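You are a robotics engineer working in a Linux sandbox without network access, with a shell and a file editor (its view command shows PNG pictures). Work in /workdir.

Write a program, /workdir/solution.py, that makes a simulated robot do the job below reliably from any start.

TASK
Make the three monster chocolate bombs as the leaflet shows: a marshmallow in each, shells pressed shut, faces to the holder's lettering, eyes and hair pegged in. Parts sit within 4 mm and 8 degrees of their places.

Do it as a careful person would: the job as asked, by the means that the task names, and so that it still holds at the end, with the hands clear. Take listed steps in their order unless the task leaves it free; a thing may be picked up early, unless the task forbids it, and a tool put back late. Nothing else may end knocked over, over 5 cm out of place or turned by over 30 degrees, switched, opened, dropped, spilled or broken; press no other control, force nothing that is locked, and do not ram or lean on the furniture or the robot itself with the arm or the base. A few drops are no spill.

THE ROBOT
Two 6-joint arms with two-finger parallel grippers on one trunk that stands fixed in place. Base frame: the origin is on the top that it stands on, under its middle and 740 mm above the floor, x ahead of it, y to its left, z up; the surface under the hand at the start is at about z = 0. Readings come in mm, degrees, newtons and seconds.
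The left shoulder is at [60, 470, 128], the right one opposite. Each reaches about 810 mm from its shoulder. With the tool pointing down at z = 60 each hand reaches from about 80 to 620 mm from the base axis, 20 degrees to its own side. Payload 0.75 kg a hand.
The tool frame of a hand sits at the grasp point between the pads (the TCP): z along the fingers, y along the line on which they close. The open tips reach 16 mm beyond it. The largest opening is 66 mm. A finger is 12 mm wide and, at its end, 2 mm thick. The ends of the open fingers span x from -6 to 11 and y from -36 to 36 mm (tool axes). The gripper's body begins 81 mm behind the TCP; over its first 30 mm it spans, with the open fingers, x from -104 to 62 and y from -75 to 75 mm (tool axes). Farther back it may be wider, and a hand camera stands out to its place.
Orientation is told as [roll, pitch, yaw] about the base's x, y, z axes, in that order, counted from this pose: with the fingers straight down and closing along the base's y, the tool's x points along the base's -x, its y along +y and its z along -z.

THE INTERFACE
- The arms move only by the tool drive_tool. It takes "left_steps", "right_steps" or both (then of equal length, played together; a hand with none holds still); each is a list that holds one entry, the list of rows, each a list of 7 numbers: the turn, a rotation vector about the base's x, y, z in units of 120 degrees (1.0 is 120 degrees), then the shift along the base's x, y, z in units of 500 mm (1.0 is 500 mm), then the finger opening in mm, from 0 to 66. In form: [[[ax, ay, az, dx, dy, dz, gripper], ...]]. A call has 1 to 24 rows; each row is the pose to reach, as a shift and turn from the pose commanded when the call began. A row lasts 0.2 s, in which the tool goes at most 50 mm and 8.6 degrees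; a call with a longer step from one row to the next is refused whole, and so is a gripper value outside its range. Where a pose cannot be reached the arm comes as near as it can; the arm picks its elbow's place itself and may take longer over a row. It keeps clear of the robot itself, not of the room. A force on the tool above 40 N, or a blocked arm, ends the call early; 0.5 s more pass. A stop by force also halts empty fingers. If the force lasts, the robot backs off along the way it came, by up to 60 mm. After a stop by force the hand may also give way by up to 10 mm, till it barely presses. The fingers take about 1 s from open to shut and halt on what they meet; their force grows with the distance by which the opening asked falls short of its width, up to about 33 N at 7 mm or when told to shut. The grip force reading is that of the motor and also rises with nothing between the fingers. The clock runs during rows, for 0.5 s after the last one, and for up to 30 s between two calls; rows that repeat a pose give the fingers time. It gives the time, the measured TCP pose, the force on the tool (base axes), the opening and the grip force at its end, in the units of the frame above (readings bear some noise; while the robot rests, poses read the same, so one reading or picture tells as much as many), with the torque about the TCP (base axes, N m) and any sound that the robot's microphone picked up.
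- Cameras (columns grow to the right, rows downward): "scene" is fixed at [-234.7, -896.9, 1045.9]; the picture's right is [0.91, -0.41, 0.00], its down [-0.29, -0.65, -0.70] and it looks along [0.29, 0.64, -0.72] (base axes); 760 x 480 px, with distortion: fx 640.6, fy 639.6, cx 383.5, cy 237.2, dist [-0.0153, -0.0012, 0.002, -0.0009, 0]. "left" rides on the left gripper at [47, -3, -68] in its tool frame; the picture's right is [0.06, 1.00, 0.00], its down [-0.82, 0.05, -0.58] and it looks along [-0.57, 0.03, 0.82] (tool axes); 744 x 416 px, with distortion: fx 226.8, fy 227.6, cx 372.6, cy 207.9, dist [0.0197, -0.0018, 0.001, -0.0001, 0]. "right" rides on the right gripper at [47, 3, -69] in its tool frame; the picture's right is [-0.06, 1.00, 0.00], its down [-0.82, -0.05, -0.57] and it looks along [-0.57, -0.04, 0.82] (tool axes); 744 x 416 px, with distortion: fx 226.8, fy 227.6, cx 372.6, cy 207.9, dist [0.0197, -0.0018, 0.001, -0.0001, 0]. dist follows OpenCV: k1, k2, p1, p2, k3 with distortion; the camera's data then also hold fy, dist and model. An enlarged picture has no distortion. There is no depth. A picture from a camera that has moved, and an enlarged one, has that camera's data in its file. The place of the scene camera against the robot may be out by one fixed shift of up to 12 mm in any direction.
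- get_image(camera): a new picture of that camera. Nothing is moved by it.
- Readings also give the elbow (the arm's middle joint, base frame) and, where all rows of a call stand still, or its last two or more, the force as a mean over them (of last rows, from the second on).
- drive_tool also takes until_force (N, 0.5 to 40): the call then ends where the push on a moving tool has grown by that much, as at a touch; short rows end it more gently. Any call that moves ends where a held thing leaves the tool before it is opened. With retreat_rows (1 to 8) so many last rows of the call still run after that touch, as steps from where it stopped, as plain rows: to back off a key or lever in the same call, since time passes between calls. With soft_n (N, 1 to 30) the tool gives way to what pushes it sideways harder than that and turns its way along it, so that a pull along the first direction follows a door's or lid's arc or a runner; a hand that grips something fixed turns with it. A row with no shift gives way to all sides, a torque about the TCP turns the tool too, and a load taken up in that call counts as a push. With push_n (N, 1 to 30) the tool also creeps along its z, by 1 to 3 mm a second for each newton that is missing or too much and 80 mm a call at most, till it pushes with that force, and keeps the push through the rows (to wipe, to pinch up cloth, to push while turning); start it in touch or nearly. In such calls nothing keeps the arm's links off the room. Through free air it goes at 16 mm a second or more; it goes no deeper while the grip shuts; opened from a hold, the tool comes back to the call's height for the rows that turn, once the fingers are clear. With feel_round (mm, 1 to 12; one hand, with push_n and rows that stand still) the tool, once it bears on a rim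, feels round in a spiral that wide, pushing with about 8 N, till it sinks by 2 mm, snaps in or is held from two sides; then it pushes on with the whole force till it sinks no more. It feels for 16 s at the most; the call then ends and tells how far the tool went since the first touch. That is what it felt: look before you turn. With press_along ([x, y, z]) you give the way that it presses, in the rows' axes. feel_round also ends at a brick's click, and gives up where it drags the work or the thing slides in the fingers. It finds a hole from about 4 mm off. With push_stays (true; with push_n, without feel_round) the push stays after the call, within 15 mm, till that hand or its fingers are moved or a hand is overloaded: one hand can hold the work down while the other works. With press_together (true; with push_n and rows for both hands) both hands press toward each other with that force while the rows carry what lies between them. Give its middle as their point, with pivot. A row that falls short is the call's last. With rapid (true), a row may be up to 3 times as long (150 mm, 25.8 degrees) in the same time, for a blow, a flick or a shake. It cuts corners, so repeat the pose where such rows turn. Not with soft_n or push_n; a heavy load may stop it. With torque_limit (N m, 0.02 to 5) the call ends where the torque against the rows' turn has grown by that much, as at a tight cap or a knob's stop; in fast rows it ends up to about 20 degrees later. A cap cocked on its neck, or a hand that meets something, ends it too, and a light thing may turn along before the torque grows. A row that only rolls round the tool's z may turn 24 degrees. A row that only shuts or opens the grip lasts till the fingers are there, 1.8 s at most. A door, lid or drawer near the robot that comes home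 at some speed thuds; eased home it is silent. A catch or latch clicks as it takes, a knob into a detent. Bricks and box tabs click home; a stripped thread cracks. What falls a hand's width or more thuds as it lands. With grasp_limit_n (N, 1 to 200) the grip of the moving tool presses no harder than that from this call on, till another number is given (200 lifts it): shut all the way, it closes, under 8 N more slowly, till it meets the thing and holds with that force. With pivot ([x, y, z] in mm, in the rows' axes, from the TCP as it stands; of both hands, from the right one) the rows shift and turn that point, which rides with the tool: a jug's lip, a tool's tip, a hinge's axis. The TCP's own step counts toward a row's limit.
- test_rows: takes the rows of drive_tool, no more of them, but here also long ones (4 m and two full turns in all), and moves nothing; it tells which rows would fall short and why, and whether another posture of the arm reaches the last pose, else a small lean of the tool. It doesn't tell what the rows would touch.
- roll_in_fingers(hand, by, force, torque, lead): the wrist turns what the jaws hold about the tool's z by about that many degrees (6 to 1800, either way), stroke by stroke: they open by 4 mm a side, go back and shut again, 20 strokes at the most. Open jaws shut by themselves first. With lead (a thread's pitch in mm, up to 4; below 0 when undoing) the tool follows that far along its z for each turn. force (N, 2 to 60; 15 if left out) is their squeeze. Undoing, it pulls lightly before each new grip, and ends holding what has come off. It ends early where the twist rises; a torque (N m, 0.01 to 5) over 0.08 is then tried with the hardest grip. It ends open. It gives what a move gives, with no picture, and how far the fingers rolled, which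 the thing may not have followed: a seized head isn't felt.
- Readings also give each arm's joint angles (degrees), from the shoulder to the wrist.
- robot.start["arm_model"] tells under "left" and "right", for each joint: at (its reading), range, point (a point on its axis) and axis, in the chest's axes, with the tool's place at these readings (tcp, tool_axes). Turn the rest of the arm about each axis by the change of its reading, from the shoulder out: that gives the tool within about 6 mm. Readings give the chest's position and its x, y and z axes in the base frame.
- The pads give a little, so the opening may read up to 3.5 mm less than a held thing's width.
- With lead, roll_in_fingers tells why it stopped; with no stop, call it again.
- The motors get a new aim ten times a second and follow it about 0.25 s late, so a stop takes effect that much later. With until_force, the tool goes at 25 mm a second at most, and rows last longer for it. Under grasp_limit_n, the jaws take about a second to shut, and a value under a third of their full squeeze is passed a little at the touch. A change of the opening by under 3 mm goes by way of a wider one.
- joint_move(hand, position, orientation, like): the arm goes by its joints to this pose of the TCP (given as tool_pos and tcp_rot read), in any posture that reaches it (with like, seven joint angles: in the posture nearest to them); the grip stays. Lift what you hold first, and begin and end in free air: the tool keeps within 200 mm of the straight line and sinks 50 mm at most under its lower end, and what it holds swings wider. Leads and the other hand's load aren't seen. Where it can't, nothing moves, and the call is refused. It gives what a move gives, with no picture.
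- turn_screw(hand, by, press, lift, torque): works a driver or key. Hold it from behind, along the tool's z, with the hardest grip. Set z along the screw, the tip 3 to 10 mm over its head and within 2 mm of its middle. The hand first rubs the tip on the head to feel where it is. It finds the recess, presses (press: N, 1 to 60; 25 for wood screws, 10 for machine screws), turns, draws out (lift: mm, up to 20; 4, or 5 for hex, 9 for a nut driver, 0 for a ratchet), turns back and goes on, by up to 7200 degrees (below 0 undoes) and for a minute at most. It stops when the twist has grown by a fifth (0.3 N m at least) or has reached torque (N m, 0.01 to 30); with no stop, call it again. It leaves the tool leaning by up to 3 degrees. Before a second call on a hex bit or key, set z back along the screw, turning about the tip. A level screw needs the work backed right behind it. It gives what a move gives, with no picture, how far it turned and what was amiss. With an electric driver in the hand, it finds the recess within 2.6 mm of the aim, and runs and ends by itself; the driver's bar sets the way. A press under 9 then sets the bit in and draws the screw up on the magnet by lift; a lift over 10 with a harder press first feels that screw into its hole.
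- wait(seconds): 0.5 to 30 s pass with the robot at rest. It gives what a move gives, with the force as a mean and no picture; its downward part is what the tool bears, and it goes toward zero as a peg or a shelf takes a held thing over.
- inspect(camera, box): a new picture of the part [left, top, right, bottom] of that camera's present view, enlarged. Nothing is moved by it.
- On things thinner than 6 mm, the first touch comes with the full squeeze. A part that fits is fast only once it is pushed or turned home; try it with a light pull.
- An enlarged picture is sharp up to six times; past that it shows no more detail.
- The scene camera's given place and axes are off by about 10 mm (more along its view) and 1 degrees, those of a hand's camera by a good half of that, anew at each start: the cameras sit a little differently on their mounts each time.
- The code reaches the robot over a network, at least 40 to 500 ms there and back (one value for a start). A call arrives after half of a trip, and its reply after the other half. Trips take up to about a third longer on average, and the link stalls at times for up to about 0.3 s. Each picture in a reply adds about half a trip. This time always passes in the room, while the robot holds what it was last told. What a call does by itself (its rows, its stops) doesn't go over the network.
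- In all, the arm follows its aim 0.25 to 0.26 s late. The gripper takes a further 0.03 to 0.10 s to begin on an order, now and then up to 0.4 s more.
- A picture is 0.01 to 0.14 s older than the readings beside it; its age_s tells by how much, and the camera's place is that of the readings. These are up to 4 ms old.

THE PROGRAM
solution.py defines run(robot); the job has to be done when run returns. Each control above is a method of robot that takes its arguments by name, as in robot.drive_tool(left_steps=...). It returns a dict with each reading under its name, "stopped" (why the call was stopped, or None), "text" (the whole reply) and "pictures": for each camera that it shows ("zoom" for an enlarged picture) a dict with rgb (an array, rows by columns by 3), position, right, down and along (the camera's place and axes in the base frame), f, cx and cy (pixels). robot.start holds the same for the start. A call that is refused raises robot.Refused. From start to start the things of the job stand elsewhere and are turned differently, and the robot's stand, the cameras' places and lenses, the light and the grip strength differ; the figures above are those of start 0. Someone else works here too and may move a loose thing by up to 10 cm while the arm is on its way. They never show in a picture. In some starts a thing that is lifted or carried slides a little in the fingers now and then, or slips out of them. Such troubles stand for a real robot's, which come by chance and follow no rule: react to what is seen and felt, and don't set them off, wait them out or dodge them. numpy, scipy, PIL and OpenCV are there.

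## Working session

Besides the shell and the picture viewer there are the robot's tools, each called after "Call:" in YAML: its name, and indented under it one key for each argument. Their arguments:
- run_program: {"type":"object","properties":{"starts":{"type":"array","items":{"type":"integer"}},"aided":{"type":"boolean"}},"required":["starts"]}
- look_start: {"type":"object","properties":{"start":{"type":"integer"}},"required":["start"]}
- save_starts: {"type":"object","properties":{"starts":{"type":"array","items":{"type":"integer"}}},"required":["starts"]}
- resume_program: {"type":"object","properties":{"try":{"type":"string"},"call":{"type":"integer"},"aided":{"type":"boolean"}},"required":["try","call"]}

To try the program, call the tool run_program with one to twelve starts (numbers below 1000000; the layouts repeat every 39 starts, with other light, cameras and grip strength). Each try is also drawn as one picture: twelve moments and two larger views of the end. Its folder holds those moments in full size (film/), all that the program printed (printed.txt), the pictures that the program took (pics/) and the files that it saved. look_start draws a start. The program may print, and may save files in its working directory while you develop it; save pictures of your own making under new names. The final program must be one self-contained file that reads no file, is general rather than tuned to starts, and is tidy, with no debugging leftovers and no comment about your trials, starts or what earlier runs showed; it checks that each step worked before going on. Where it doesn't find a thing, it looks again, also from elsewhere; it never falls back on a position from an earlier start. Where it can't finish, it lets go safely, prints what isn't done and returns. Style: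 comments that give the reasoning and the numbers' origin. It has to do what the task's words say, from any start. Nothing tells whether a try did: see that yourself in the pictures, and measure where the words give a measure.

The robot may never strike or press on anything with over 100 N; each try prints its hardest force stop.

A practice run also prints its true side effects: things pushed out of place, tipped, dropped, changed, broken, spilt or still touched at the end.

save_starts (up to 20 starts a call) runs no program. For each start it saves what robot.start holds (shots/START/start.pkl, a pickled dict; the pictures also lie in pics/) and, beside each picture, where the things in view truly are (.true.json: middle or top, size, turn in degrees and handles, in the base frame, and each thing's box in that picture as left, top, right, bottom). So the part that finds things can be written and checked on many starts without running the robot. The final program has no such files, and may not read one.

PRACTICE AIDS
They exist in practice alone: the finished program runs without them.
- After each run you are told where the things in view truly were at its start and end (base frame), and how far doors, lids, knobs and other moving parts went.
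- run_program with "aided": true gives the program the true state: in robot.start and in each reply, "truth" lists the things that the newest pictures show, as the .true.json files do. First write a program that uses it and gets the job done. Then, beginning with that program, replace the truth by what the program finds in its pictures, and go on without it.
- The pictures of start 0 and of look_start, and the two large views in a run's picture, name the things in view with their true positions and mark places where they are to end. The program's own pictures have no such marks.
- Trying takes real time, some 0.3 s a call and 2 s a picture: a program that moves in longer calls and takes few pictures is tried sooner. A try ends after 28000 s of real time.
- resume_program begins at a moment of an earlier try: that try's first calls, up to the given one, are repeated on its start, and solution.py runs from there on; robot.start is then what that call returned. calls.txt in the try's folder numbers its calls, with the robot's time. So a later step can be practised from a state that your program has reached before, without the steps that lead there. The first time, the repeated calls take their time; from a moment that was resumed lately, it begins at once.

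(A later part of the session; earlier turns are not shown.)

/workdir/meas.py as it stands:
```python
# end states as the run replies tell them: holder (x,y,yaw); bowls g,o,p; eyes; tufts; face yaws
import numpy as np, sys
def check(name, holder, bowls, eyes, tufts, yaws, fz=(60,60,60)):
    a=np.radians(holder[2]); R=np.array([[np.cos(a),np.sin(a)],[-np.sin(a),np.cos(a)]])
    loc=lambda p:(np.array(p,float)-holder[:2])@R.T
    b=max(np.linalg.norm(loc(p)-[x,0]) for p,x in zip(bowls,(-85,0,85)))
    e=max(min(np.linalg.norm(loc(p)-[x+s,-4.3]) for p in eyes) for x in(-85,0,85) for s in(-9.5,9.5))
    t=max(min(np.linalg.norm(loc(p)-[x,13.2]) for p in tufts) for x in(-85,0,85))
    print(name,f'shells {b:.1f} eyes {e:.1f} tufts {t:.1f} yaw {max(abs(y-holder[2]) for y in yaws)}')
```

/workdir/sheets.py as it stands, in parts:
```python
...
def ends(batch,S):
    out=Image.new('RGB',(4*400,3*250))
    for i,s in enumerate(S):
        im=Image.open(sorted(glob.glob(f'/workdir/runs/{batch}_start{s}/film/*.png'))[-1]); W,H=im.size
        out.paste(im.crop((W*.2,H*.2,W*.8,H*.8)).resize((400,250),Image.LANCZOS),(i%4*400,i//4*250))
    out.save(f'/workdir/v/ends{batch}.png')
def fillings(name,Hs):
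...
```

View /workdir/v/s1.png

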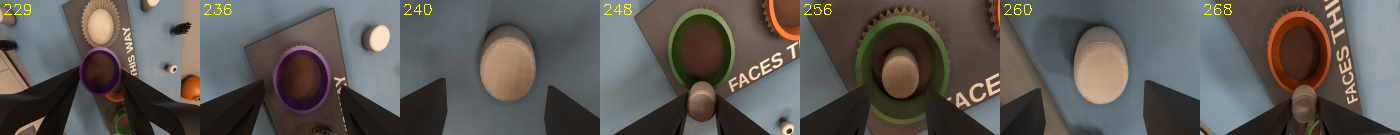

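Call:
run_program:
  starts: [211,212,216,217,218,219,220,232,233,226]

```text
start 211: the program ran to its end; ended at 1503 s after 693 calls; force stops 0; side effects: none; picture: runs/058_start211/film.png
truly, at the start (base frame, mm): case holder middle [290.0, 8.0, 26.0], turned -90.0 degrees; green bottom shell middle [400.0, -97.0, 24.0], turned -58.0 degrees; large marshmallow middle [397.0, -377.0, 22.0], turned -163.0 degrees; pegged candy eye middle [370.0, -244.0, 21.0], turned -124.0 degrees; pegged candy eye middle [357.0, -351.0, 21.0], turned 139.0 degrees; hair tuft middle [176.0, -63.0, 24.0], turned 50.0 degrees; orange bottom shell middle [105.0, 244.0, 12.0], turned 102.0 degrees; large marshmallow middle [439.0, -362.0, 22.0], turned 140.0 degrees; pegged candy eye middle [112.0, -63.0, 9.0], turned 11.0 degrees; pegged candy eye middle [213.0, 30.0, 21.0], turned 110.0 degrees; hair tuft middle [143.0, -150.0, 24.0], turned 161.0 degrees; purple bottom shell middle [141.0, 150.0, 24.0], turned -161.0 degrees; large marshmallow middle [454.0, -160.0, 22.0], turned 178.0 degrees; pegged candy eye middle [404.0, -271.0, 21.0], turned -143.0 degrees; pegged candy eye middle [97.0, -11.0, 9.0], turned 45.0 degrees; hair tuft middle [200.0, -320.0, 24.0], turned -153.0 degrees
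truly, at the end (base frame, mm): case holder middle [290.0, 8.0, 26.0], turned -90.0 degrees; green bottom shell middle [290.0, 94.0, 38.0], turned -58.0 degrees; pegged candy eye middle [286.0, -86.0, 78.0], turned -65.0 degrees; pegged candy eye middle [286.0, 17.0, 78.0], turned 92.0 degrees; hair tuft middle [304.0, 93.0, 81.0], turned -3.0 degrees; orange bottom shell middle [290.0, 8.0, 38.0], turned 101.0 degrees; pegged candy eye middle [286.0, 85.0, 78.0], turned 21.0 degrees; pegged candy eye middle [286.0, 104.0, 78.0], turned 8.0 degrees; hair tuft middle [303.0, 8.0, 81.0], turned -143.0 degrees; purple bottom shell middle [290.0, -77.0, 38.0], turned 159.0 degrees; pegged candy eye middle [287.0, -2.0, 78.0], turned -58.0 degrees; pegged candy eye middle [286.0, -67.0, 78.0], turned 24.0 degrees; hair tuft middle [304.0, -77.0, 81.0], turned -123.0 degrees; green face shell middle [290.0, 94.0, 60.0], turned -91.0 degrees; orange face shell middle [290.0, 8.0, 60.0], turned -87.0 degrees; purple face shell middle [290.0, -77.0, 60.0], turned -90.0 degrees
Trouble: the green bottom shell is no longer where it was
All three bombs are made.

start 212: the program ran to its end; ended at 1428 s after 679 calls; force stops 0; side effects: none; picture: runs/058_start212/film.png
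truly, at the start (base frame, mm): case holder middle [312.0, 16.0, 26.0], turned -78.0 degrees; green bottom shell middle [106.0, 163.0, 12.0], turned 0.0 degrees; large marshmallow middle [263.0, -153.0, 22.0], turned -129.0 degrees; pegged candy eye middle [174.0, -89.0, 21.0], turned -23.0 degrees; pegged candy eye middle [122.0, 87.0, 9.0], turned 49.0 degrees; hair tuft middle [234.0, -323.0, 24.0], turned -68.0 degrees; orange bottom shell middle [432.0, 314.0, 24.0], turned -4.0 degrees; large marshmallow middle [189.0, -126.0, 22.0], turned -138.0 degrees; pegged candy eye middle [371.0, -282.0, 21.0], turned 33.0 degrees; pegged candy eye middle [317.0, -150.0, 21.0], turned 140.0 degrees; hair tuft middle [421.0, -265.0, 24.0], turned -141.0 degrees; purple bottom shell middle [183.0, -8.0, 24.0], turned 11.0 degrees; large marshmallow middle [169.0, -333.0, 22.0], turned -164.0 degrees; pegged candy eye middle [279.0, -332.0, 21.0], turned 14.0 degrees; pegged candy eye middle [399.0, -323.0, 21.0], turned -38.0 degrees; hair tuft middle [121.0, -239.0, 12.0], turned -142.0 degrees
truly, at the end (base frame, mm): case holder middle [366.0, 64.0, 26.0], turned -76.0 degrees; green bottom shell middle [347.0, 147.0, 38.0], turned 14.0 degrees; pegged candy eye middle [346.0, 137.0, 78.0], turned 179.0 degrees; pegged candy eye middle [341.0, 155.0, 78.0], turned 180.0 degrees; hair tuft middle [398.0, -17.0, 81.0], turned -173.0 degrees; orange bottom shell middle [367.0, 63.0, 38.0], turned -5.0 degrees; pegged candy eye middle [378.0, -12.0, 78.0], turned 27.0 degrees; pegged candy eye middle [361.0, 71.0, 78.0], turned 108.0 degrees; hair tuft middle [380.0, 67.0, 81.0], turned -27.0 degrees; purple bottom shell middle [385.0, -20.0, 38.0], turned 14.0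 degrees; pegged candy eye middle [365.0, 53.0, 78.0], turned -20.0 degrees; pegged candy eye middle [383.0, -31.0, 78.0], turned -34.0 degrees; hair tuft middle [360.0, 150.0, 81.0], turned 133.0 degrees; green face shell middle [347.0, 147.0, 60.0], turned -76.0 degrees; orange face shell middle [367.0, 63.0, 60.0], turned -76.0 degrees; purple face shell middle [385.0, -20.0, 60.0], turned -75.0 degrees
Trouble: the place for the green bottom shell is not as it was
All three bombs are made.

start 216: the program ran to its end; ended at 1042 s after 635 calls; force stops 0; side effects: none; picture: runs/058_start216/film.png
truly, at the start (base frame, mm): case holder middle [290.0, 8.0, 26.0], turned -90.0 degrees; green bottom shell middle [314.0, 185.0, 24.0], turned 88.0 degrees; large marshmallow middle [156.0, -149.0, 22.0], turned 72.0 degrees; pegged candy eye middle [457.0, -44.0, 21.0], turned 4.0 degrees; pegged candy eye middle [187.0, -268.0, 21.0], turned -123.0 degrees; hair tuft middle [374.0, 82.0, 24.0], turned -89.0 degrees; orange bottom shell middle [177.0, 178.0, 24.0], turned 174.0 degrees; large marshmallow middle [390.0, 31.0, 22.0], turned -20.0 degrees; pegged candy eye middle [356.0, -196.0, 21.0], turned 107.0 degrees; pegged candy eye middle [439.0, -356.0, 21.0], turned -79.0 degrees; hair tuft middle [197.0, 10.0, 24.0], turned 108.0 degrees; purple bottom shell middle [145.0, -89.0, 24.0], turned 6.0 degrees; large marshmallow middle [354.0, -310.0, 22.0], turned -47.0 degrees; pegged candy eye middle [268.0, -379.0, 21.0], turned 152.0 degrees; pegged candy eye middle [260.0, -314.0, 21.0], turned 28.0 degrees; hair tuft middle [343.0, -348.0, 24.0], turned 159.0 degrees
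truly, at the end (base frame, mm): case holder middle [290.0, 8.0, 26.0], turned -90.0 degrees; green bottom shell middle [289.0, 92.0, 38.0], turned 93.0 degrees; pegged candy eye middle [285.0, 101.0, 78.0], turned 21.0 degrees; pegged candy eye middle [287.0, -86.0, 78.0], turned -40.0 degrees; hair tuft middle [303.0, 8.0, 81.0], turned 40.0 degrees; orange bottom shell middle [290.0, 8.0, 38.0], turned 178.0 degrees; pegged candy eye middle [286.0, 18.0, 78.0], turned 37.0 degrees; pegged candy eye middle [288.0, -67.0, 78.0], turned -78.0 degrees; hair tuft middle [302.0, 92.0, 81.0], turned 136.0 degrees; purple bottom shell middle [291.0, -76.0, 38.0], turned 6.0 degrees; pegged candy eye middle [285.0, 82.0, 78.0], turned 119.0 degrees; pegged candy eye middle [286.0, -1.0, 78.0], turned 9.0 degrees; hair tuft middle [305.0, -77.0, 81.0], turned -74.0 degrees; green face shell middle [289.0, 92.0, 60.0], turned -88.0 degrees; orange face shell middle [290.0, 8.0, 60.0], turned -90.0 degrees; purple face shell middle [291.0, -76.0, 60.0], turned -91.0 degrees
All three bombs are made.

start 217: the program ran to its end; ended at 1090 s after 583 calls; force stops 0; side effects: none; picture: runs/058_start217/film.png
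truly, at the start (base frame, mm): case holder middle [290.0, 8.0, 26.0], turned -90.0 degrees; green bottom shell middle [436.0, -80.0, 24.0], turned 174.0 degrees; large marshmallow middle [445.0, -198.0, 22.0], turned 37.0 degrees; pegged candy eye middle [445.0, -329.0, 21.0], turned 149.0 degrees; pegged candy eye middle [432.0, -294.0, 21.0], turned 14.0 degrees; hair tuft middle [360.0, -319.0, 24.0], turned 75.0 degrees; orange bottom shell middle [254.0, 409.0, 18.0], turned 93.0 degrees; large marshmallow middle [487.0, -252.0, 10.0], turned 106.0 degrees; pegged candy eye middle [387.0, -218.0, 21.0], turned 117.0 degrees; hair tuft middle [116.0, -11.0, 12.0], turned -131.0 degrees; purple bottom shell middle [402.0, 32.0, 24.0], turned -38.0 degrees; large marshmallow middle [437.0, -381.0, 22.0], turned -128.0 degrees; pegged candy eye middle [200.0, -145.0, 21.0], turned -93.0 degrees; pegged candy eye middle [173.0, -346.0, 21.0], turned -156.0 degrees; hair tuft middle [212.0, -313.0, 24.0], turned -64.0 degrees; green face shell middle [414.0, 385.0, 29.0], turned -79.0 degrees
truly, at the end (base frame, mm): case holder middle [290.0, 8.0, 26.0], turned -90.0 degrees; green bottom shell middle [289.0, 93.0, 38.0], turned -172.0 degrees; pegged candy eye middle [284.0, -87.0, 78.0], turned -172.0 degrees; pegged candy eye middle [285.0, -68.0, 78.0], turned 65.0 degrees; hair tuft middle [302.0, -78.0, 81.0], turned -33.0 degrees; orange bottom shell middle [290.0, 6.0, 38.0], turned 56.0 degrees; pegged candy eye middle [286.0, 16.0, 78.0], turned 72.0 degrees; pegged candy eye middle [284.0, 102.0, 78.0], turned 76.0 degrees; hair tuft middle [302.0, 93.0, 81.0], turned -80.0 degrees; purple bottom shell middle [289.0, -78.0, 38.0], turned -79.0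 degrees; pegged candy eye middle [286.0, -3.0, 78.0], turned 151.0 degrees; pegged candy eye middle [285.0, 83.0, 78.0], turned 137.0 degrees; hair tuft middle [303.0, 6.0, 81.0], turned -135.0 degrees; green face shell middle [289.0, 93.0, 60.0], turned -88.0 degrees; orange face shell middle [290.0, 6.0, 60.0], turned -90.0 degrees; purple face shell middle [289.0, -78.0, 60.0], turned -90.0 degrees
All three bombs are made.

start 218: the program ran to its end; ended at 1346 s after 680 calls; force stops 0; side effects: none; picture: runs/058_start218/film.png
truly, at the start (base frame, mm): case holder middle [290.0, 8.0, 26.0], turned -90.0 degrees; green bottom shell middle [263.0, 229.0, 24.0], turned 35.0 degrees; large marshmallow middle [434.0, -225.0, 22.0], turned 89.0 degrees; pegged candy eye middle [459.0, -307.0, 21.0], turned 97.0 degrees; pegged candy eye middle [207.0, -165.0, 21.0], turned -162.0 degrees; hair tuft middle [493.0, -284.0, 12.0], turned -179.0 degrees; orange bottom shell middle [458.0, 290.0, 24.0], turned -42.0 degrees; large marshmallow middle [371.0, 69.0, 22.0], turned 0.0 degrees; pegged candy eye middle [410.0, -91.0, 21.0], turned -63.0 degrees; pegged candy eye middle [187.0, -37.0, 21.0], turned -33.0 degrees; hair tuft middle [367.0, -100.0, 24.0], turned -29.0 degrees; purple bottom shell middle [183.0, 142.0, 24.0], turned -25.0 degrees; large marshmallow middle [439.0, -347.0, 22.0], turned 155.0 degrees; pegged candy eye middle [149.0, -292.0, 21.0], turned -41.0 degrees; pegged candy eye middle [247.0, -157.0, 21.0], turned 73.0 degrees; hair tuft middle [242.0, -354.0, 24.0], turned -180.0 degrees
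truly, at the end (base frame, mm): case holder middle [290.0, 8.0, 26.0], turned -90.0 degrees; green bottom shell middle [290.0, 94.0, 38.0], turned 27.0 degrees; pegged candy eye middle [285.0, 16.0, 78.0], turned 134.0 degrees; pegged candy eye middle [284.0, -87.0, 78.0], turned -162.0 degrees; hair tuft middle [302.0, 5.0, 81.0], turned 97.0 degrees; orange bottom shell middle [289.0, 6.0, 38.0], turned -45.0 degrees; pegged candy eye middle [284.0, -3.0, 78.0], turned 175.0 degrees; pegged candy eye middle [286.0, 85.0, 78.0], turned -93.0 degrees; hair tuft middle [304.0, 93.0, 81.0], turned -114.0 degrees; purple bottom shell middle [288.0, -77.0, 38.0], turned 95.0 degrees; pegged candy eye middle [287.0, 104.0, 78.0], turned 56.0 degrees; pegged candy eye middle [284.0, -68.0, 78.0], turned 80.0 degrees; hair tuft middle [302.0, -77.0, 81.0], turned -175.0 degrees; green face shell middle [290.0, 94.0, 60.0], turned -93.0 degrees; orange face shell middle [289.0, 6.0, 60.0], turned -92.0 degrees; purple face shell middle [288.0, -77.0, 60.0], turned -91.0 degrees
Trouble: the eye is no longer where it was
All three bombs are made.

start 219: the program ran to its end; ended at 1306 s after 609 calls; force stops 0; side effects: none; picture: runs/058_start219/film.png
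truly, at the start (base frame, mm): case holder middle [295.0, -13.0, 26.0], turned 11.0 degrees; green bottom shell middle [275.0, 241.0, 24.0], turned -114.0 degrees; large marshmallow middle [305.0, -322.0, 22.0], turned -174.0 degrees; pegged candy eye middle [137.0, 32.0, 21.0], turned -10.0 degrees; hair tuft middle [191.0, -142.0, 24.0], turned 67.0 degrees; orange bottom shell middle [461.0, 259.0, 24.0], turned -92.0 degrees; large marshmallow middle [480.0, -307.0, 10.0], turned -150.0 degrees; pegged candy eye middle [449.0, -186.0, 21.0], turned -125.0 degrees; pegged candy eye middle [463.0, -346.0, 21.0], turned 5.0 degrees; hair tuft middle [357.0, -312.0, 24.0], turned 51.0 degrees; purple bottom shell middle [183.0, 148.0, 24.0], turned -123.0 degrees; large marshmallow middle [118.0, -190.0, 10.0], turned -19.0 degrees; pegged candy eye middle [144.0, -255.0, 21.0], turned -12.0 degrees; pegged candy eye middle [220.0, -359.0, 21.0], turned 173.0 degrees; hair tuft middle [190.0, -108.0, 24.0], turned -81.0 degrees; green face shell middle [277.0, 393.0, 29.0], turned -123.0 degrees
truly, at the end (base frame, mm): case holder middle [295.0, -13.0, 26.0], turned 11.0 degrees; green bottom shell middle [212.0, -30.0, 38.0], turned -116.0 degrees; pegged candy eye middle [388.0, 0.0, 78.0], turned 89.0 degrees; pegged candy eye middle [288.0, -18.0, 78.0], turned 88.0 degrees; hair tuft middle [294.0, 1.0, 81.0], turned -115.0 degrees; orange bottom shell middle [296.0, -12.0, 38.0], turned -93.0 degrees; pegged candy eye middle [306.0, -15.0, 78.0], turned -107.0 degrees; pegged candy eye middle [222.0, -33.0, 78.0], turned 72.0 degrees; hair tuft middle [210.0, -17.0, 81.0], turned -133.0 degrees; purple bottom shell middle [378.0, 2.0, 38.0], turned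 -123.0 degrees; pegged candy eye middle [204.0, -36.0, 78.0], turned 90.0 degrees; pegged candy eye middle [369.0, -4.0, 78.0], turned 30.0 degrees; hair tuft middle [375.0, 15.0, 81.0], turned -95.0 degrees; green face shell middle [212.0, -30.0, 60.0], turned 10.0 degrees; orange face shell middle [296.0, -12.0, 60.0], turned 10.0 degrees; purple face shell middle [378.0, 2.0, 60.0], turned 13.0 degrees
All three bombs are made.

start 220: the program ran to its end; ended at 1160 s after 624 calls; force stops 0; side effects: none; picture: runs/058_start220/film.png
truly, at the start (base frame, mm): case holder middle [290.0, 8.0, 26.0], turned -90.0 degrees; green bottom shell middle [107.0, 232.0, 12.0], turned -11.0 degrees; large marshmallow middle [147.0, -134.0, 22.0], turned 23.0 degrees; pegged candy eye middle [371.0, -136.0, 21.0], turned -162.0 degrees; pegged candy eye middle [374.0, -417.0, 9.0], turned -92.0 degrees; hair tuft middle [361.0, -291.0, 24.0], turned -137.0 degrees; orange bottom shell middle [400.0, -24.0, 24.0], turned 131.0 degrees; large marshmallow middle [240.0, -367.0, 22.0], turned 56.0 degrees; pegged candy eye middle [175.0, -209.0, 21.0], turned -110.0 degrees; pegged candy eye middle [436.0, -139.0, 21.0], turned -134.0 degrees; hair tuft middle [377.0, -336.0, 24.0], turned -122.0 degrees; purple bottom shell middle [464.0, 277.0, 24.0], turned -22.0 degrees; large marshmallow middle [159.0, -266.0, 22.0], turned -104.0 degrees; pegged candy eye middle [388.0, 69.0, 21.0], turned -157.0 degrees; pegged candy eye middle [213.0, -21.0, 21.0], turned -167.0 degrees; hair tuft middle [451.0, -307.0, 24.0], turned 31.0 degrees
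truly, at the end (base frame, mm): case holder middle [290.0, 8.0, 26.0], turned -90.0 degrees; green bottom shell middle [291.0, 94.0, 38.0], turned -12.0 degrees; pegged candy eye middle [288.0, -2.0, 78.0], turned 66.0 degrees; pegged candy eye middle [285.0, -69.0, 78.0], turned -9.0 degrees; hair tuft middle [305.0, 7.0, 81.0], turned -50.0 degrees; orange bottom shell middle [292.0, 7.0, 38.0], turned 136.0 degrees; pegged candy eye middle [285.0, -87.0, 78.0], turned 114.0 degrees; pegged candy eye middle [288.0, 17.0, 78.0], turned -153.0 degrees; hair tuft middle [305.0, 94.0, 81.0], turned -2.0 degrees; purple bottom shell middle [289.0, -78.0, 38.0], turned 47.0 degrees; pegged candy eye middle [287.0, 84.0, 78.0], turned -103.0 degrees; pegged candy eye middle [287.0, 103.0, 78.0], turned -156.0 degrees; hair tuft middle [302.0, -78.0, 81.0], turned 148.0 degrees; green face shell middle [291.0, 94.0, 60.0], turned -90.0 degrees; orange face shell middle [292.0, 7.0, 60.0], turned -90.0 degrees; purple face shell middle [289.0, -78.0, 60.0], turned -91.0 degrees
All three bombs are made.

start 232: the program ran to its end; ended at 1172 s after 653 calls; force stops 0; side effects: none; picture: runs/058_start232/film.png
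truly, at the start (base frame, mm): case holder middle [240.0, 8.0, 26.0], turned -90.0 degrees; green bottom shell middle [89.0, -81.0, 24.0], turned -152.0 degrees; large marshmallow middle [392.0, 8.0, 22.0], turned 108.0 degrees; pegged candy eye middle [263.0, -149.0, 21.0], turned 149.0 degrees; pegged candy eye middle [318.0, -16.0, 21.0], turned 134.0 degrees; hair tuft middle [95.0, -259.0, 24.0], turned 74.0 degrees; orange bottom shell middle [362.0, 134.0, 24.0], turned -56.0 degrees; large marshmallow middle [404.0, -109.0, 22.0], turned 157.0 degrees; pegged candy eye middle [327.0, -337.0, 21.0], turned -79.0 degrees; pegged candy eye middle [245.0, -333.0, 21.0], turned 145.0 degrees; hair tuft middle [429.0, -237.0, 12.0], turned 179.0 degrees; purple bottom shell middle [89.0, 144.0, 24.0], turned -67.0 degrees; large marshmallow middle [118.0, -297.0, 22.0], turned -15.0 degrees; pegged candy eye middle [153.0, -38.0, 21.0], turned -9.0 degrees; pegged candy eye middle [159.0, -117.0, 21.0], turned -111.0 degrees; hair tuft middle [270.0, -377.0, 24.0], turned 30.0 degrees
truly, at the end (base frame, mm): case holder middle [240.0, 8.0, 26.0], turned -90.0 degrees; green bottom shell middle [239.0, 93.0, 38.0], turned -147.0 degrees; pegged candy eye middle [237.0, 0.0, 78.0], turned 152.0 degrees; pegged candy eye middle [235.0, 83.0, 78.0], turned 144.0 degrees; hair tuft middle [253.0, 93.0, 81.0], turned -25.0 degrees; orange bottom shell middle [241.0, 9.0, 38.0], turned -58.0 degrees; pegged candy eye middle [236.0, -85.0, 78.0], turned 59.0 degrees; pegged candy eye middle [237.0, 19.0, 78.0], turned 105.0 degrees; hair tuft middle [255.0, 9.0, 81.0], turned 166.0 degrees; purple bottom shell middle [241.0, -76.0, 38.0], turned -14.0 degrees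; pegged candy eye middle [236.0, 102.0, 78.0], turned 136.0 degrees; pegged candy eye middle [236.0, -66.0, 78.0], turned -131.0 degrees; hair tuft middle [254.0, -76.0, 81.0], turned 133.0 degrees; green face shell middle [239.0, 93.0, 60.0], turned -90.0 degrees; orange face shell middle [241.0, 9.0, 60.0], turned -90.0 degrees; purple face shell middle [241.0, -76.0, 60.0], turned -90.0 degrees
Trouble: the marshmallow is no longer where it was
All three bombs are made.

start 233: the program ran to its end; ended at 1288 s after 590 calls; force stops 0; side effects: none; picture: runs/058_start233/film.png
truly, at the start (base frame, mm): case holder middle [240.0, 8.0, 26.0], turned -90.0 degrees; green bottom shell middle [99.0, -4.0, 24.0], turned -47.0 degrees; large marshmallow middle [178.0, -342.0, 22.0], turned 26.0 degrees; pegged candy eye middle [355.0, -195.0, 21.0], turned -158.0 degrees; pegged candy eye middle [350.0, 48.0, 21.0], turned 60.0 degrees; hair tuft middle [290.0, -316.0, 24.0], turned -51.0 degrees; orange bottom shell middle [56.0, 236.0, 12.0], turned -112.0 degrees; large marshmallow middle [345.0, -373.0, 22.0], turned 52.0 degrees; pegged candy eye middle [96.0, -343.0, 21.0], turned 156.0 degrees; pegged candy eye middle [391.0, -142.0, 21.0], turned 92.0 degrees; hair tuft middle [293.0, -355.0, 24.0], turned -115.0 degrees; purple bottom shell middle [91.0, 130.0, 24.0], turned 168.0 degrees; large marshmallow middle [107.0, -175.0, 22.0], turned -89.0 degrees; pegged candy eye middle [86.0, -222.0, 21.0], turned -2.0 degrees; pegged candy eye middle [241.0, -147.0, 21.0], turned 126.0 degrees; hair tuft middle [125.0, -69.0, 24.0], turned -150.0 degrees
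truly, at the end (base frame, mm): case holder middle [240.0, 9.0, 26.0], turned -90.0 degrees; green bottom shell middle [239.0, 92.0, 38.0], turned -46.0 degrees; pegged candy eye middle [236.0, 17.0, 78.0], turned -141.0 degrees; pegged candy eye middle [235.0, 82.0, 78.0], turned 142.0 degrees; hair tuft middle [253.0, -77.0, 81.0], turned -128.0 degrees; orange bottom shell middle [239.0, 8.0, 38.0], turned -99.0 degrees; pegged candy eye middle [236.0, -68.0, 78.0], turned 160.0 degrees; pegged candy eye middle [235.0, -2.0, 78.0], turned 34.0 degrees; hair tuft middle [253.0, 8.0, 81.0], turned -28.0 degrees; purple bottom shell middle [240.0, -77.0, 38.0], turned -178.0 degrees; pegged candy eye middle [236.0, -87.0, 78.0], turned -109.0 degrees; pegged candy eye middle [235.0, 101.0, 78.0], turned -103.0 degrees; hair tuft middle [252.0, 92.0, 81.0], turned -167.0 degrees; green face shell middle [239.0, 92.0, 60.0], turned -89.0 degrees; orange face shell middle [239.0, 8.0, 60.0], turned -91.0 degrees; purple face shell middle [240.0, -77.0, 60.0], turned -90.0 degrees
Trouble: the hair tuft is no longer where it was
All three bombs are made.

start 226: the program ran to its end; ended at 1077 s after 597 calls; force stops 0; side effects: none; picture: runs/058_start226/film.png
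truly, at the start (base frame, mm): case holder middle [290.0, 8.0, 26.0], turned -90.0 degrees; green bottom shell middle [414.0, 9.0, 24.0], turned 22.0 degrees; large marshmallow middle [421.0, 80.0, 22.0], turned -78.0 degrees; pegged candy eye middle [476.0, -307.0, 9.0], turned -50.0 degrees; pegged candy eye middle [392.0, -121.0, 21.0], turned 15.0 degrees; hair tuft middle [149.0, -346.0, 24.0], turned 123.0 degrees; orange bottom shell middle [166.0, 63.0, 24.0], turned 6.0 degrees; large marshmallow middle [219.0, -324.0, 22.0], turned -100.0 degrees; pegged candy eye middle [460.0, -157.0, 21.0], turned -94.0 degrees; pegged candy eye middle [368.0, -79.0, 21.0], turned 43.0 degrees; hair tuft middle [96.0, -288.0, 12.0], turned 79.0 degrees; purple bottom shell middle [476.0, 293.0, 18.0], turned -14.0 degrees; large marshmallow middle [287.0, -406.0, 11.0], turned 2.0 degrees; pegged candy eye middle [150.0, -121.0, 21.0], turned 94.0 degrees; pegged candy eye middle [115.0, -19.0, 9.0], turned -128.0 degrees; hair tuft middle [155.0, -238.0, 24.0], turned -38.0 degrees
truly, at the end (base frame, mm): case holder middle [290.0, 8.0, 26.0], turned -90.0 degrees; green bottom shell middle [290.0, 93.0, 38.0], turned 19.0 degrees; pegged candy eye middle [285.0, -1.0, 78.0], turned -150.0 degrees; pegged candy eye middle [285.0, 18.0, 78.0], turned 45.0 degrees; hair tuft middle [303.0, -76.0, 81.0], turned 92.0 degrees; orange bottom shell middle [289.0, 8.0, 38.0], turned 7.0 degrees; pegged candy eye middle [286.0, -66.0, 78.0], turned -133.0 degrees; pegged candy eye middle [286.0, -85.0, 78.0], turned 46.0 degrees; hair tuft middle [304.0, 93.0, 81.0], turned 15.0 degrees; purple bottom shell middle [290.0, -76.0, 38.0], turned -35.0 degrees; pegged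 candy eye middle [287.0, 84.0, 78.0], turned 92.0 degrees; pegged candy eye middle [286.0, 103.0, 78.0], turned -160.0 degrees; hair tuft middle [303.0, 8.0, 81.0], turned 2.0 degrees; green face shell middle [290.0, 93.0, 60.0], turned -90.0 degrees; orange face shell middle [289.0, 8.0, 60.0], turned -91.0 degrees; purple face shell middle [290.0, -76.0, 60.0], turned -90.0 degrees
All three bombs are made.
```

```bash
cd /workdir && cat > m058.py <<'EOF'
from meas import check
H=(290,8,-90)
check(211,H,[(290,94),(290,8),(290,-77)],[(286,-86),(286,17),(286,85),(286,104),(287,-2),(286,-67)],[(304,93),(303,8),(304,-77)],[-91,-87,-90])
check(212,(366,64,-76),[(347,147),(367,63),(385,-20)],[(346,137),(341,155),(378,-12),(361,71),(365,53),(383,-31)],[(398,-17),(380,67),(360,150)],[-76,-76,-75])
check(216,H,[(289,92),(290,8),(291,-76)],[(285,101),(287,-86),(286,18),(288,-67),(285,82),(286,-1)],[(303,8),(302,92),(305,-77)],[-88,-90,-91])
check(217,H,[(289,93),(290,6),(289,-78)],[(284,-87),(285,-68),(286,16),(284,102),(286,-3),(285,83)],[(302,-78),(302,93),(303,6)],[-88,-90,-90])
check(218,H,[(290,94),(289,6),(288,-77)],[(285,16),(284,-87),(284,-3),(286,85),(287,104),(284,-68)],[(302,5),(304,93),(302,-77)],[-93,-92,-91])
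check(219,(295,-13,11),[(212,-30),(296,-12),(378,2)],[(388,0),(288,-18),(306,-15),(222,-33),(204,-36),(369,-4)],[(294,1),(210,-17),(375,15)],[10,10,13])
check(220,H,[(291,94),(292,7),(289,-78)],[(288,-2),(285,-69),(285,-87),(288,17),(287,84),(287,103)],[(305,7),(305,94),(302,-78)],[-90,-90,-91])
check(232,(240,8,-90),[(239,93),(241,9),(241,-76)],[(237,0),(235,83),(236,-85),(237,19),(236,102),(236,-66)],[(253,93),(255,9),(254,-76)],[-90,-90,-90])
check(233,(240,9,-90),[(239,92),(239,8),(240,-77)],[(236,17),(235,82),(236,-68),(235,-2),(236,-87),(235,101)],[(253,-77),(253,8),(252,92)],[-89,-91,-90])
check(226,H,[(290,93),(289,8),(290,-76)],[(285,-1),(285,18),(286,-66),(286,-85),(287,84),(286,103)],[(303,-76),(304,93),(303,8)],[-90,-91,-90])
EOF
python3 m058.py
python3 -c "
from sheets import *
H=(290,8,-90); Hs={211:H,212:(366,64,-76),216:H,217:H,218:H,219:(295,-13,11),220:H,232:(240,8,-90),233:(240,9,-90),226:H}
ends('058',list(Hs)); fillings('058',{('058',s):v for s,v in Hs.items()})"
cat runs/05[0678]_start*/printed.txt | sed 's/ in row [0-9]* (.*hand)//; s/green \|orange \|purple //' | sort | uniq -c | sort -rn
echo; grep -c "left the tool" runs/05[0678]_start*/printed.txt | grep -v ":0"; grep -c "not in the fingers" runs/05[0678]_start*/printed.txt | grep -v ":0"
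cmp solution.py runs/058_start211/solution.py && echo identical; grep -n "truth\|open(\|pickle" solution.py
```

```text
211 shells 1.0 eyes 1.5 tufts 0.8 yaw 3
212 shells 2.2 eyes 2.8 tufts 2.2 yaw 1
216 shells 1.4 eyes 2.4 tufts 1.8 yaw 2
217 shells 2.0 eyes 1.8 tufts 2.0 yaw 2
218 shells 2.2 eyes 2.3 tufts 3.2 yaw 3
219 shells 1.4 eyes 1.8 tufts 1.8 yaw 2
220 shells 2.2 eyes 2.4 tufts 2.1 yaw 1
232 shells 1.4 eyes 2.0 tufts 2.1 yaw 0
233 shells 2.2 eyes 2.6 tufts 2.3 yaw 1
226 shells 1.0 eyes 1.5 tufts 1.0 yaw 1
     40 All three bombs are made.
      6 Trouble: the bottom shell is no longer where it was
      5 Trouble: stopped: the held thing left the tool; the commanded pose is now the measured one
      4 Trouble: the bottom shell is not in the fingers as it was
      3 Trouble: the marshmallow is no longer where it was
      3 Trouble: the marshmallow has moved in its shell
      3 Trouble: the eye is not in the fingers as it was
      3 Trouble: the eye is no longer where it was
      2 Trouble: the hair tuft is no longer where it was
      1 Trouble: the place for the hair tuft is not as it was
      1 Trouble: the place for the face shell is not as it was
      1 Trouble: the place for the bottom shell is not as it was
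      1 Trouble: the marshmallow did not stay as it was put
      1 Trouble: the left arm fell short of a pose
      1 Trouble: the face shell is not in the fingers as it was

runs/050_start182/printed.txt:1
runs/050_start185/printed.txt:1
runs/057_start199/printed.txt:3
runs/050_start184/printed.txt:1
runs/050_start188/printed.txt:1
runs/056_start196/printed.txt:2
runs/056_start215/printed.txt:1
runs/057_start200/printed.txt:2
runs/057_start209/printed.txt:1
identical
```

View /workdir/runs/058_start212/film.png

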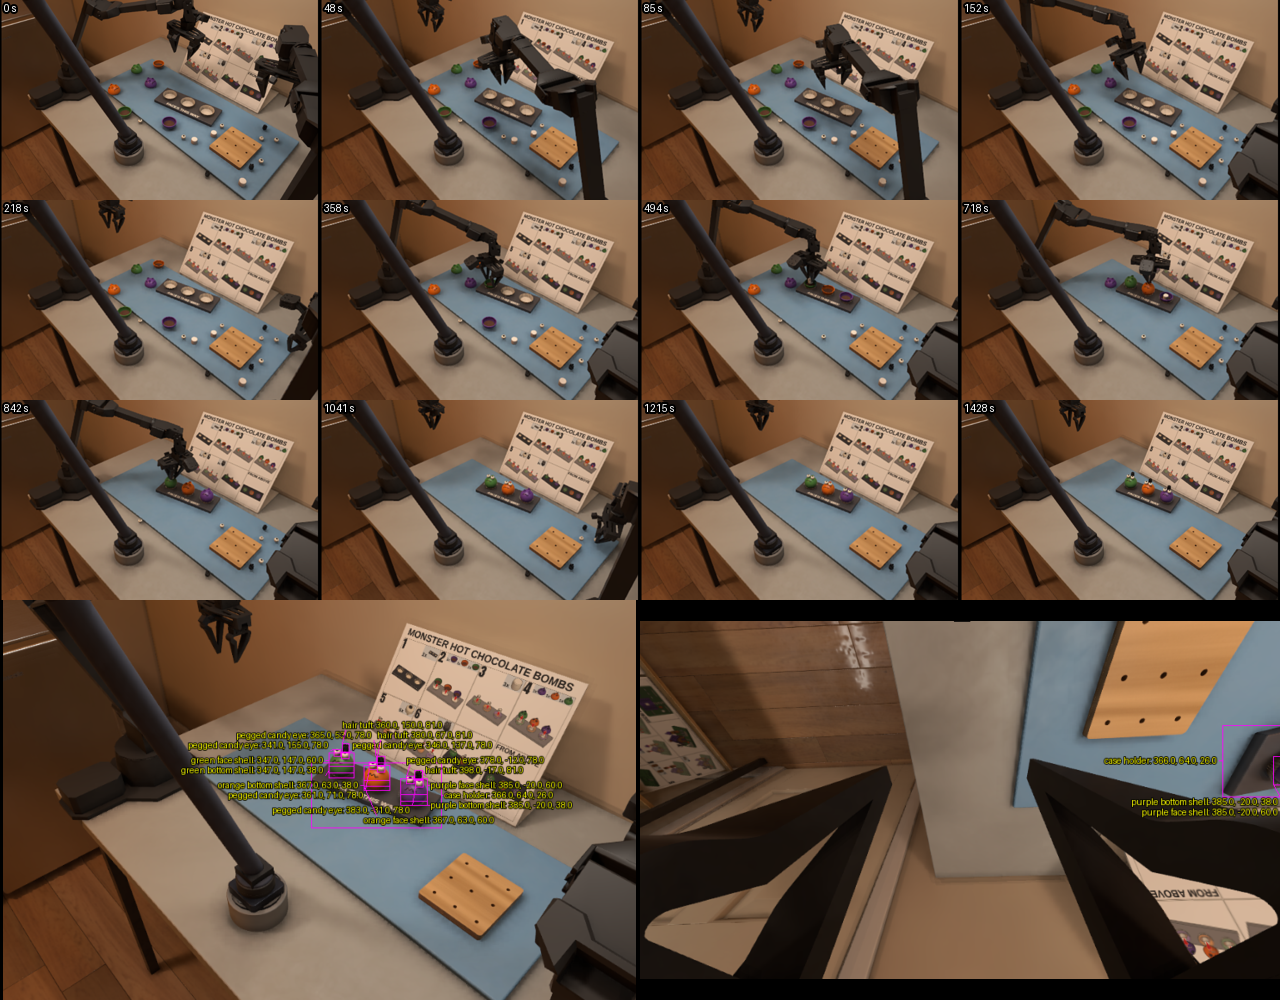

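View /workdir/v/ends058.png

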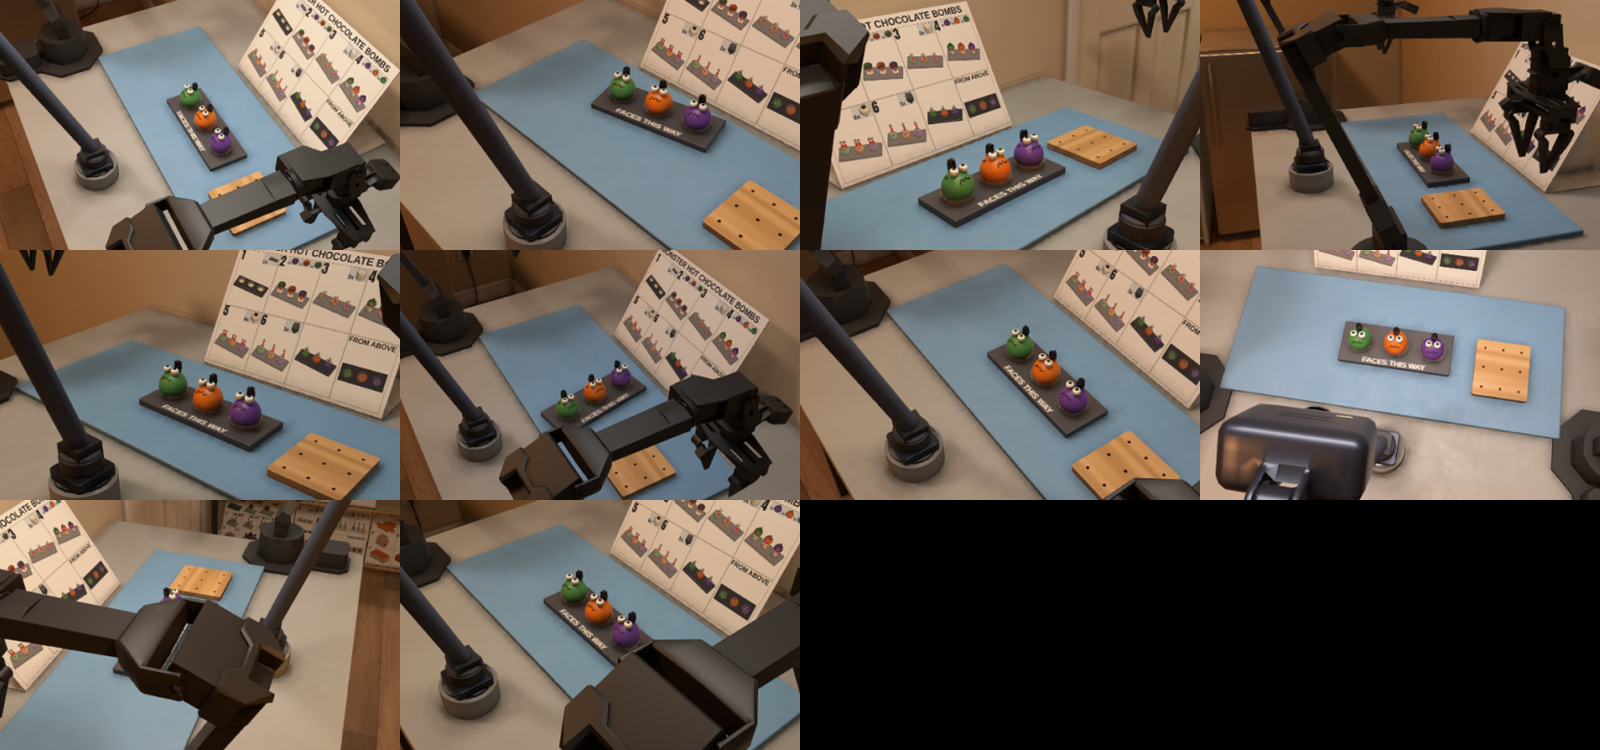

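View /workdir/v/mm058.png

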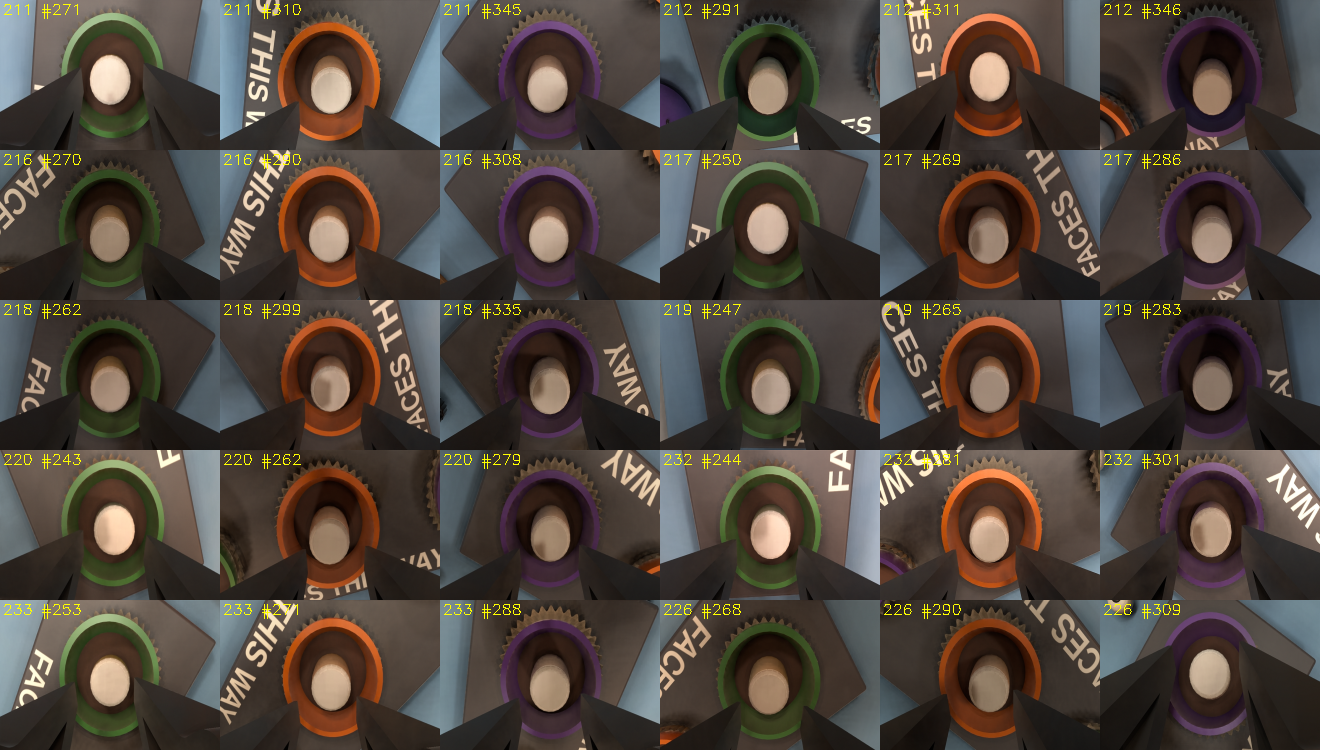

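```bash
cd /workdir && ls -la solution.py final_050.py && cmp solution.py final_050.py && echo identical && python3 -m py_compile solution.py && echo compiles && wc -l solution.py && echo "--- file access / truth / debugging leftovers:" && grep -nE "open\(|imread|imwrite|np\.load|np\.save|pickle|\"truth\"|'truth'|breakpoint|pdb" solution.py; echo "--- imports:"; grep -nE "^(import|from) " solution.py; echo "--- run:"; grep -n "^def run" solution.py
```

```text
-rw-r--r-- 1 agent agent 116500 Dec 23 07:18 final_050.py
-rw-r--r-- 1 agent agent 116500 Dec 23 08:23 solution.py
identical
compiles
2252 solution.py
--- file access / truth / debugging leftovers:
--- imports:
5:from collections import namedtuple
6:from contextlib import suppress
8:import cv2
9:import numpy as np
10:from scipy.optimize import least_squares, linear_sum_assignment
11:from scipy.spatial.transform import Rotation
--- run:
2248:def run(robot):
```

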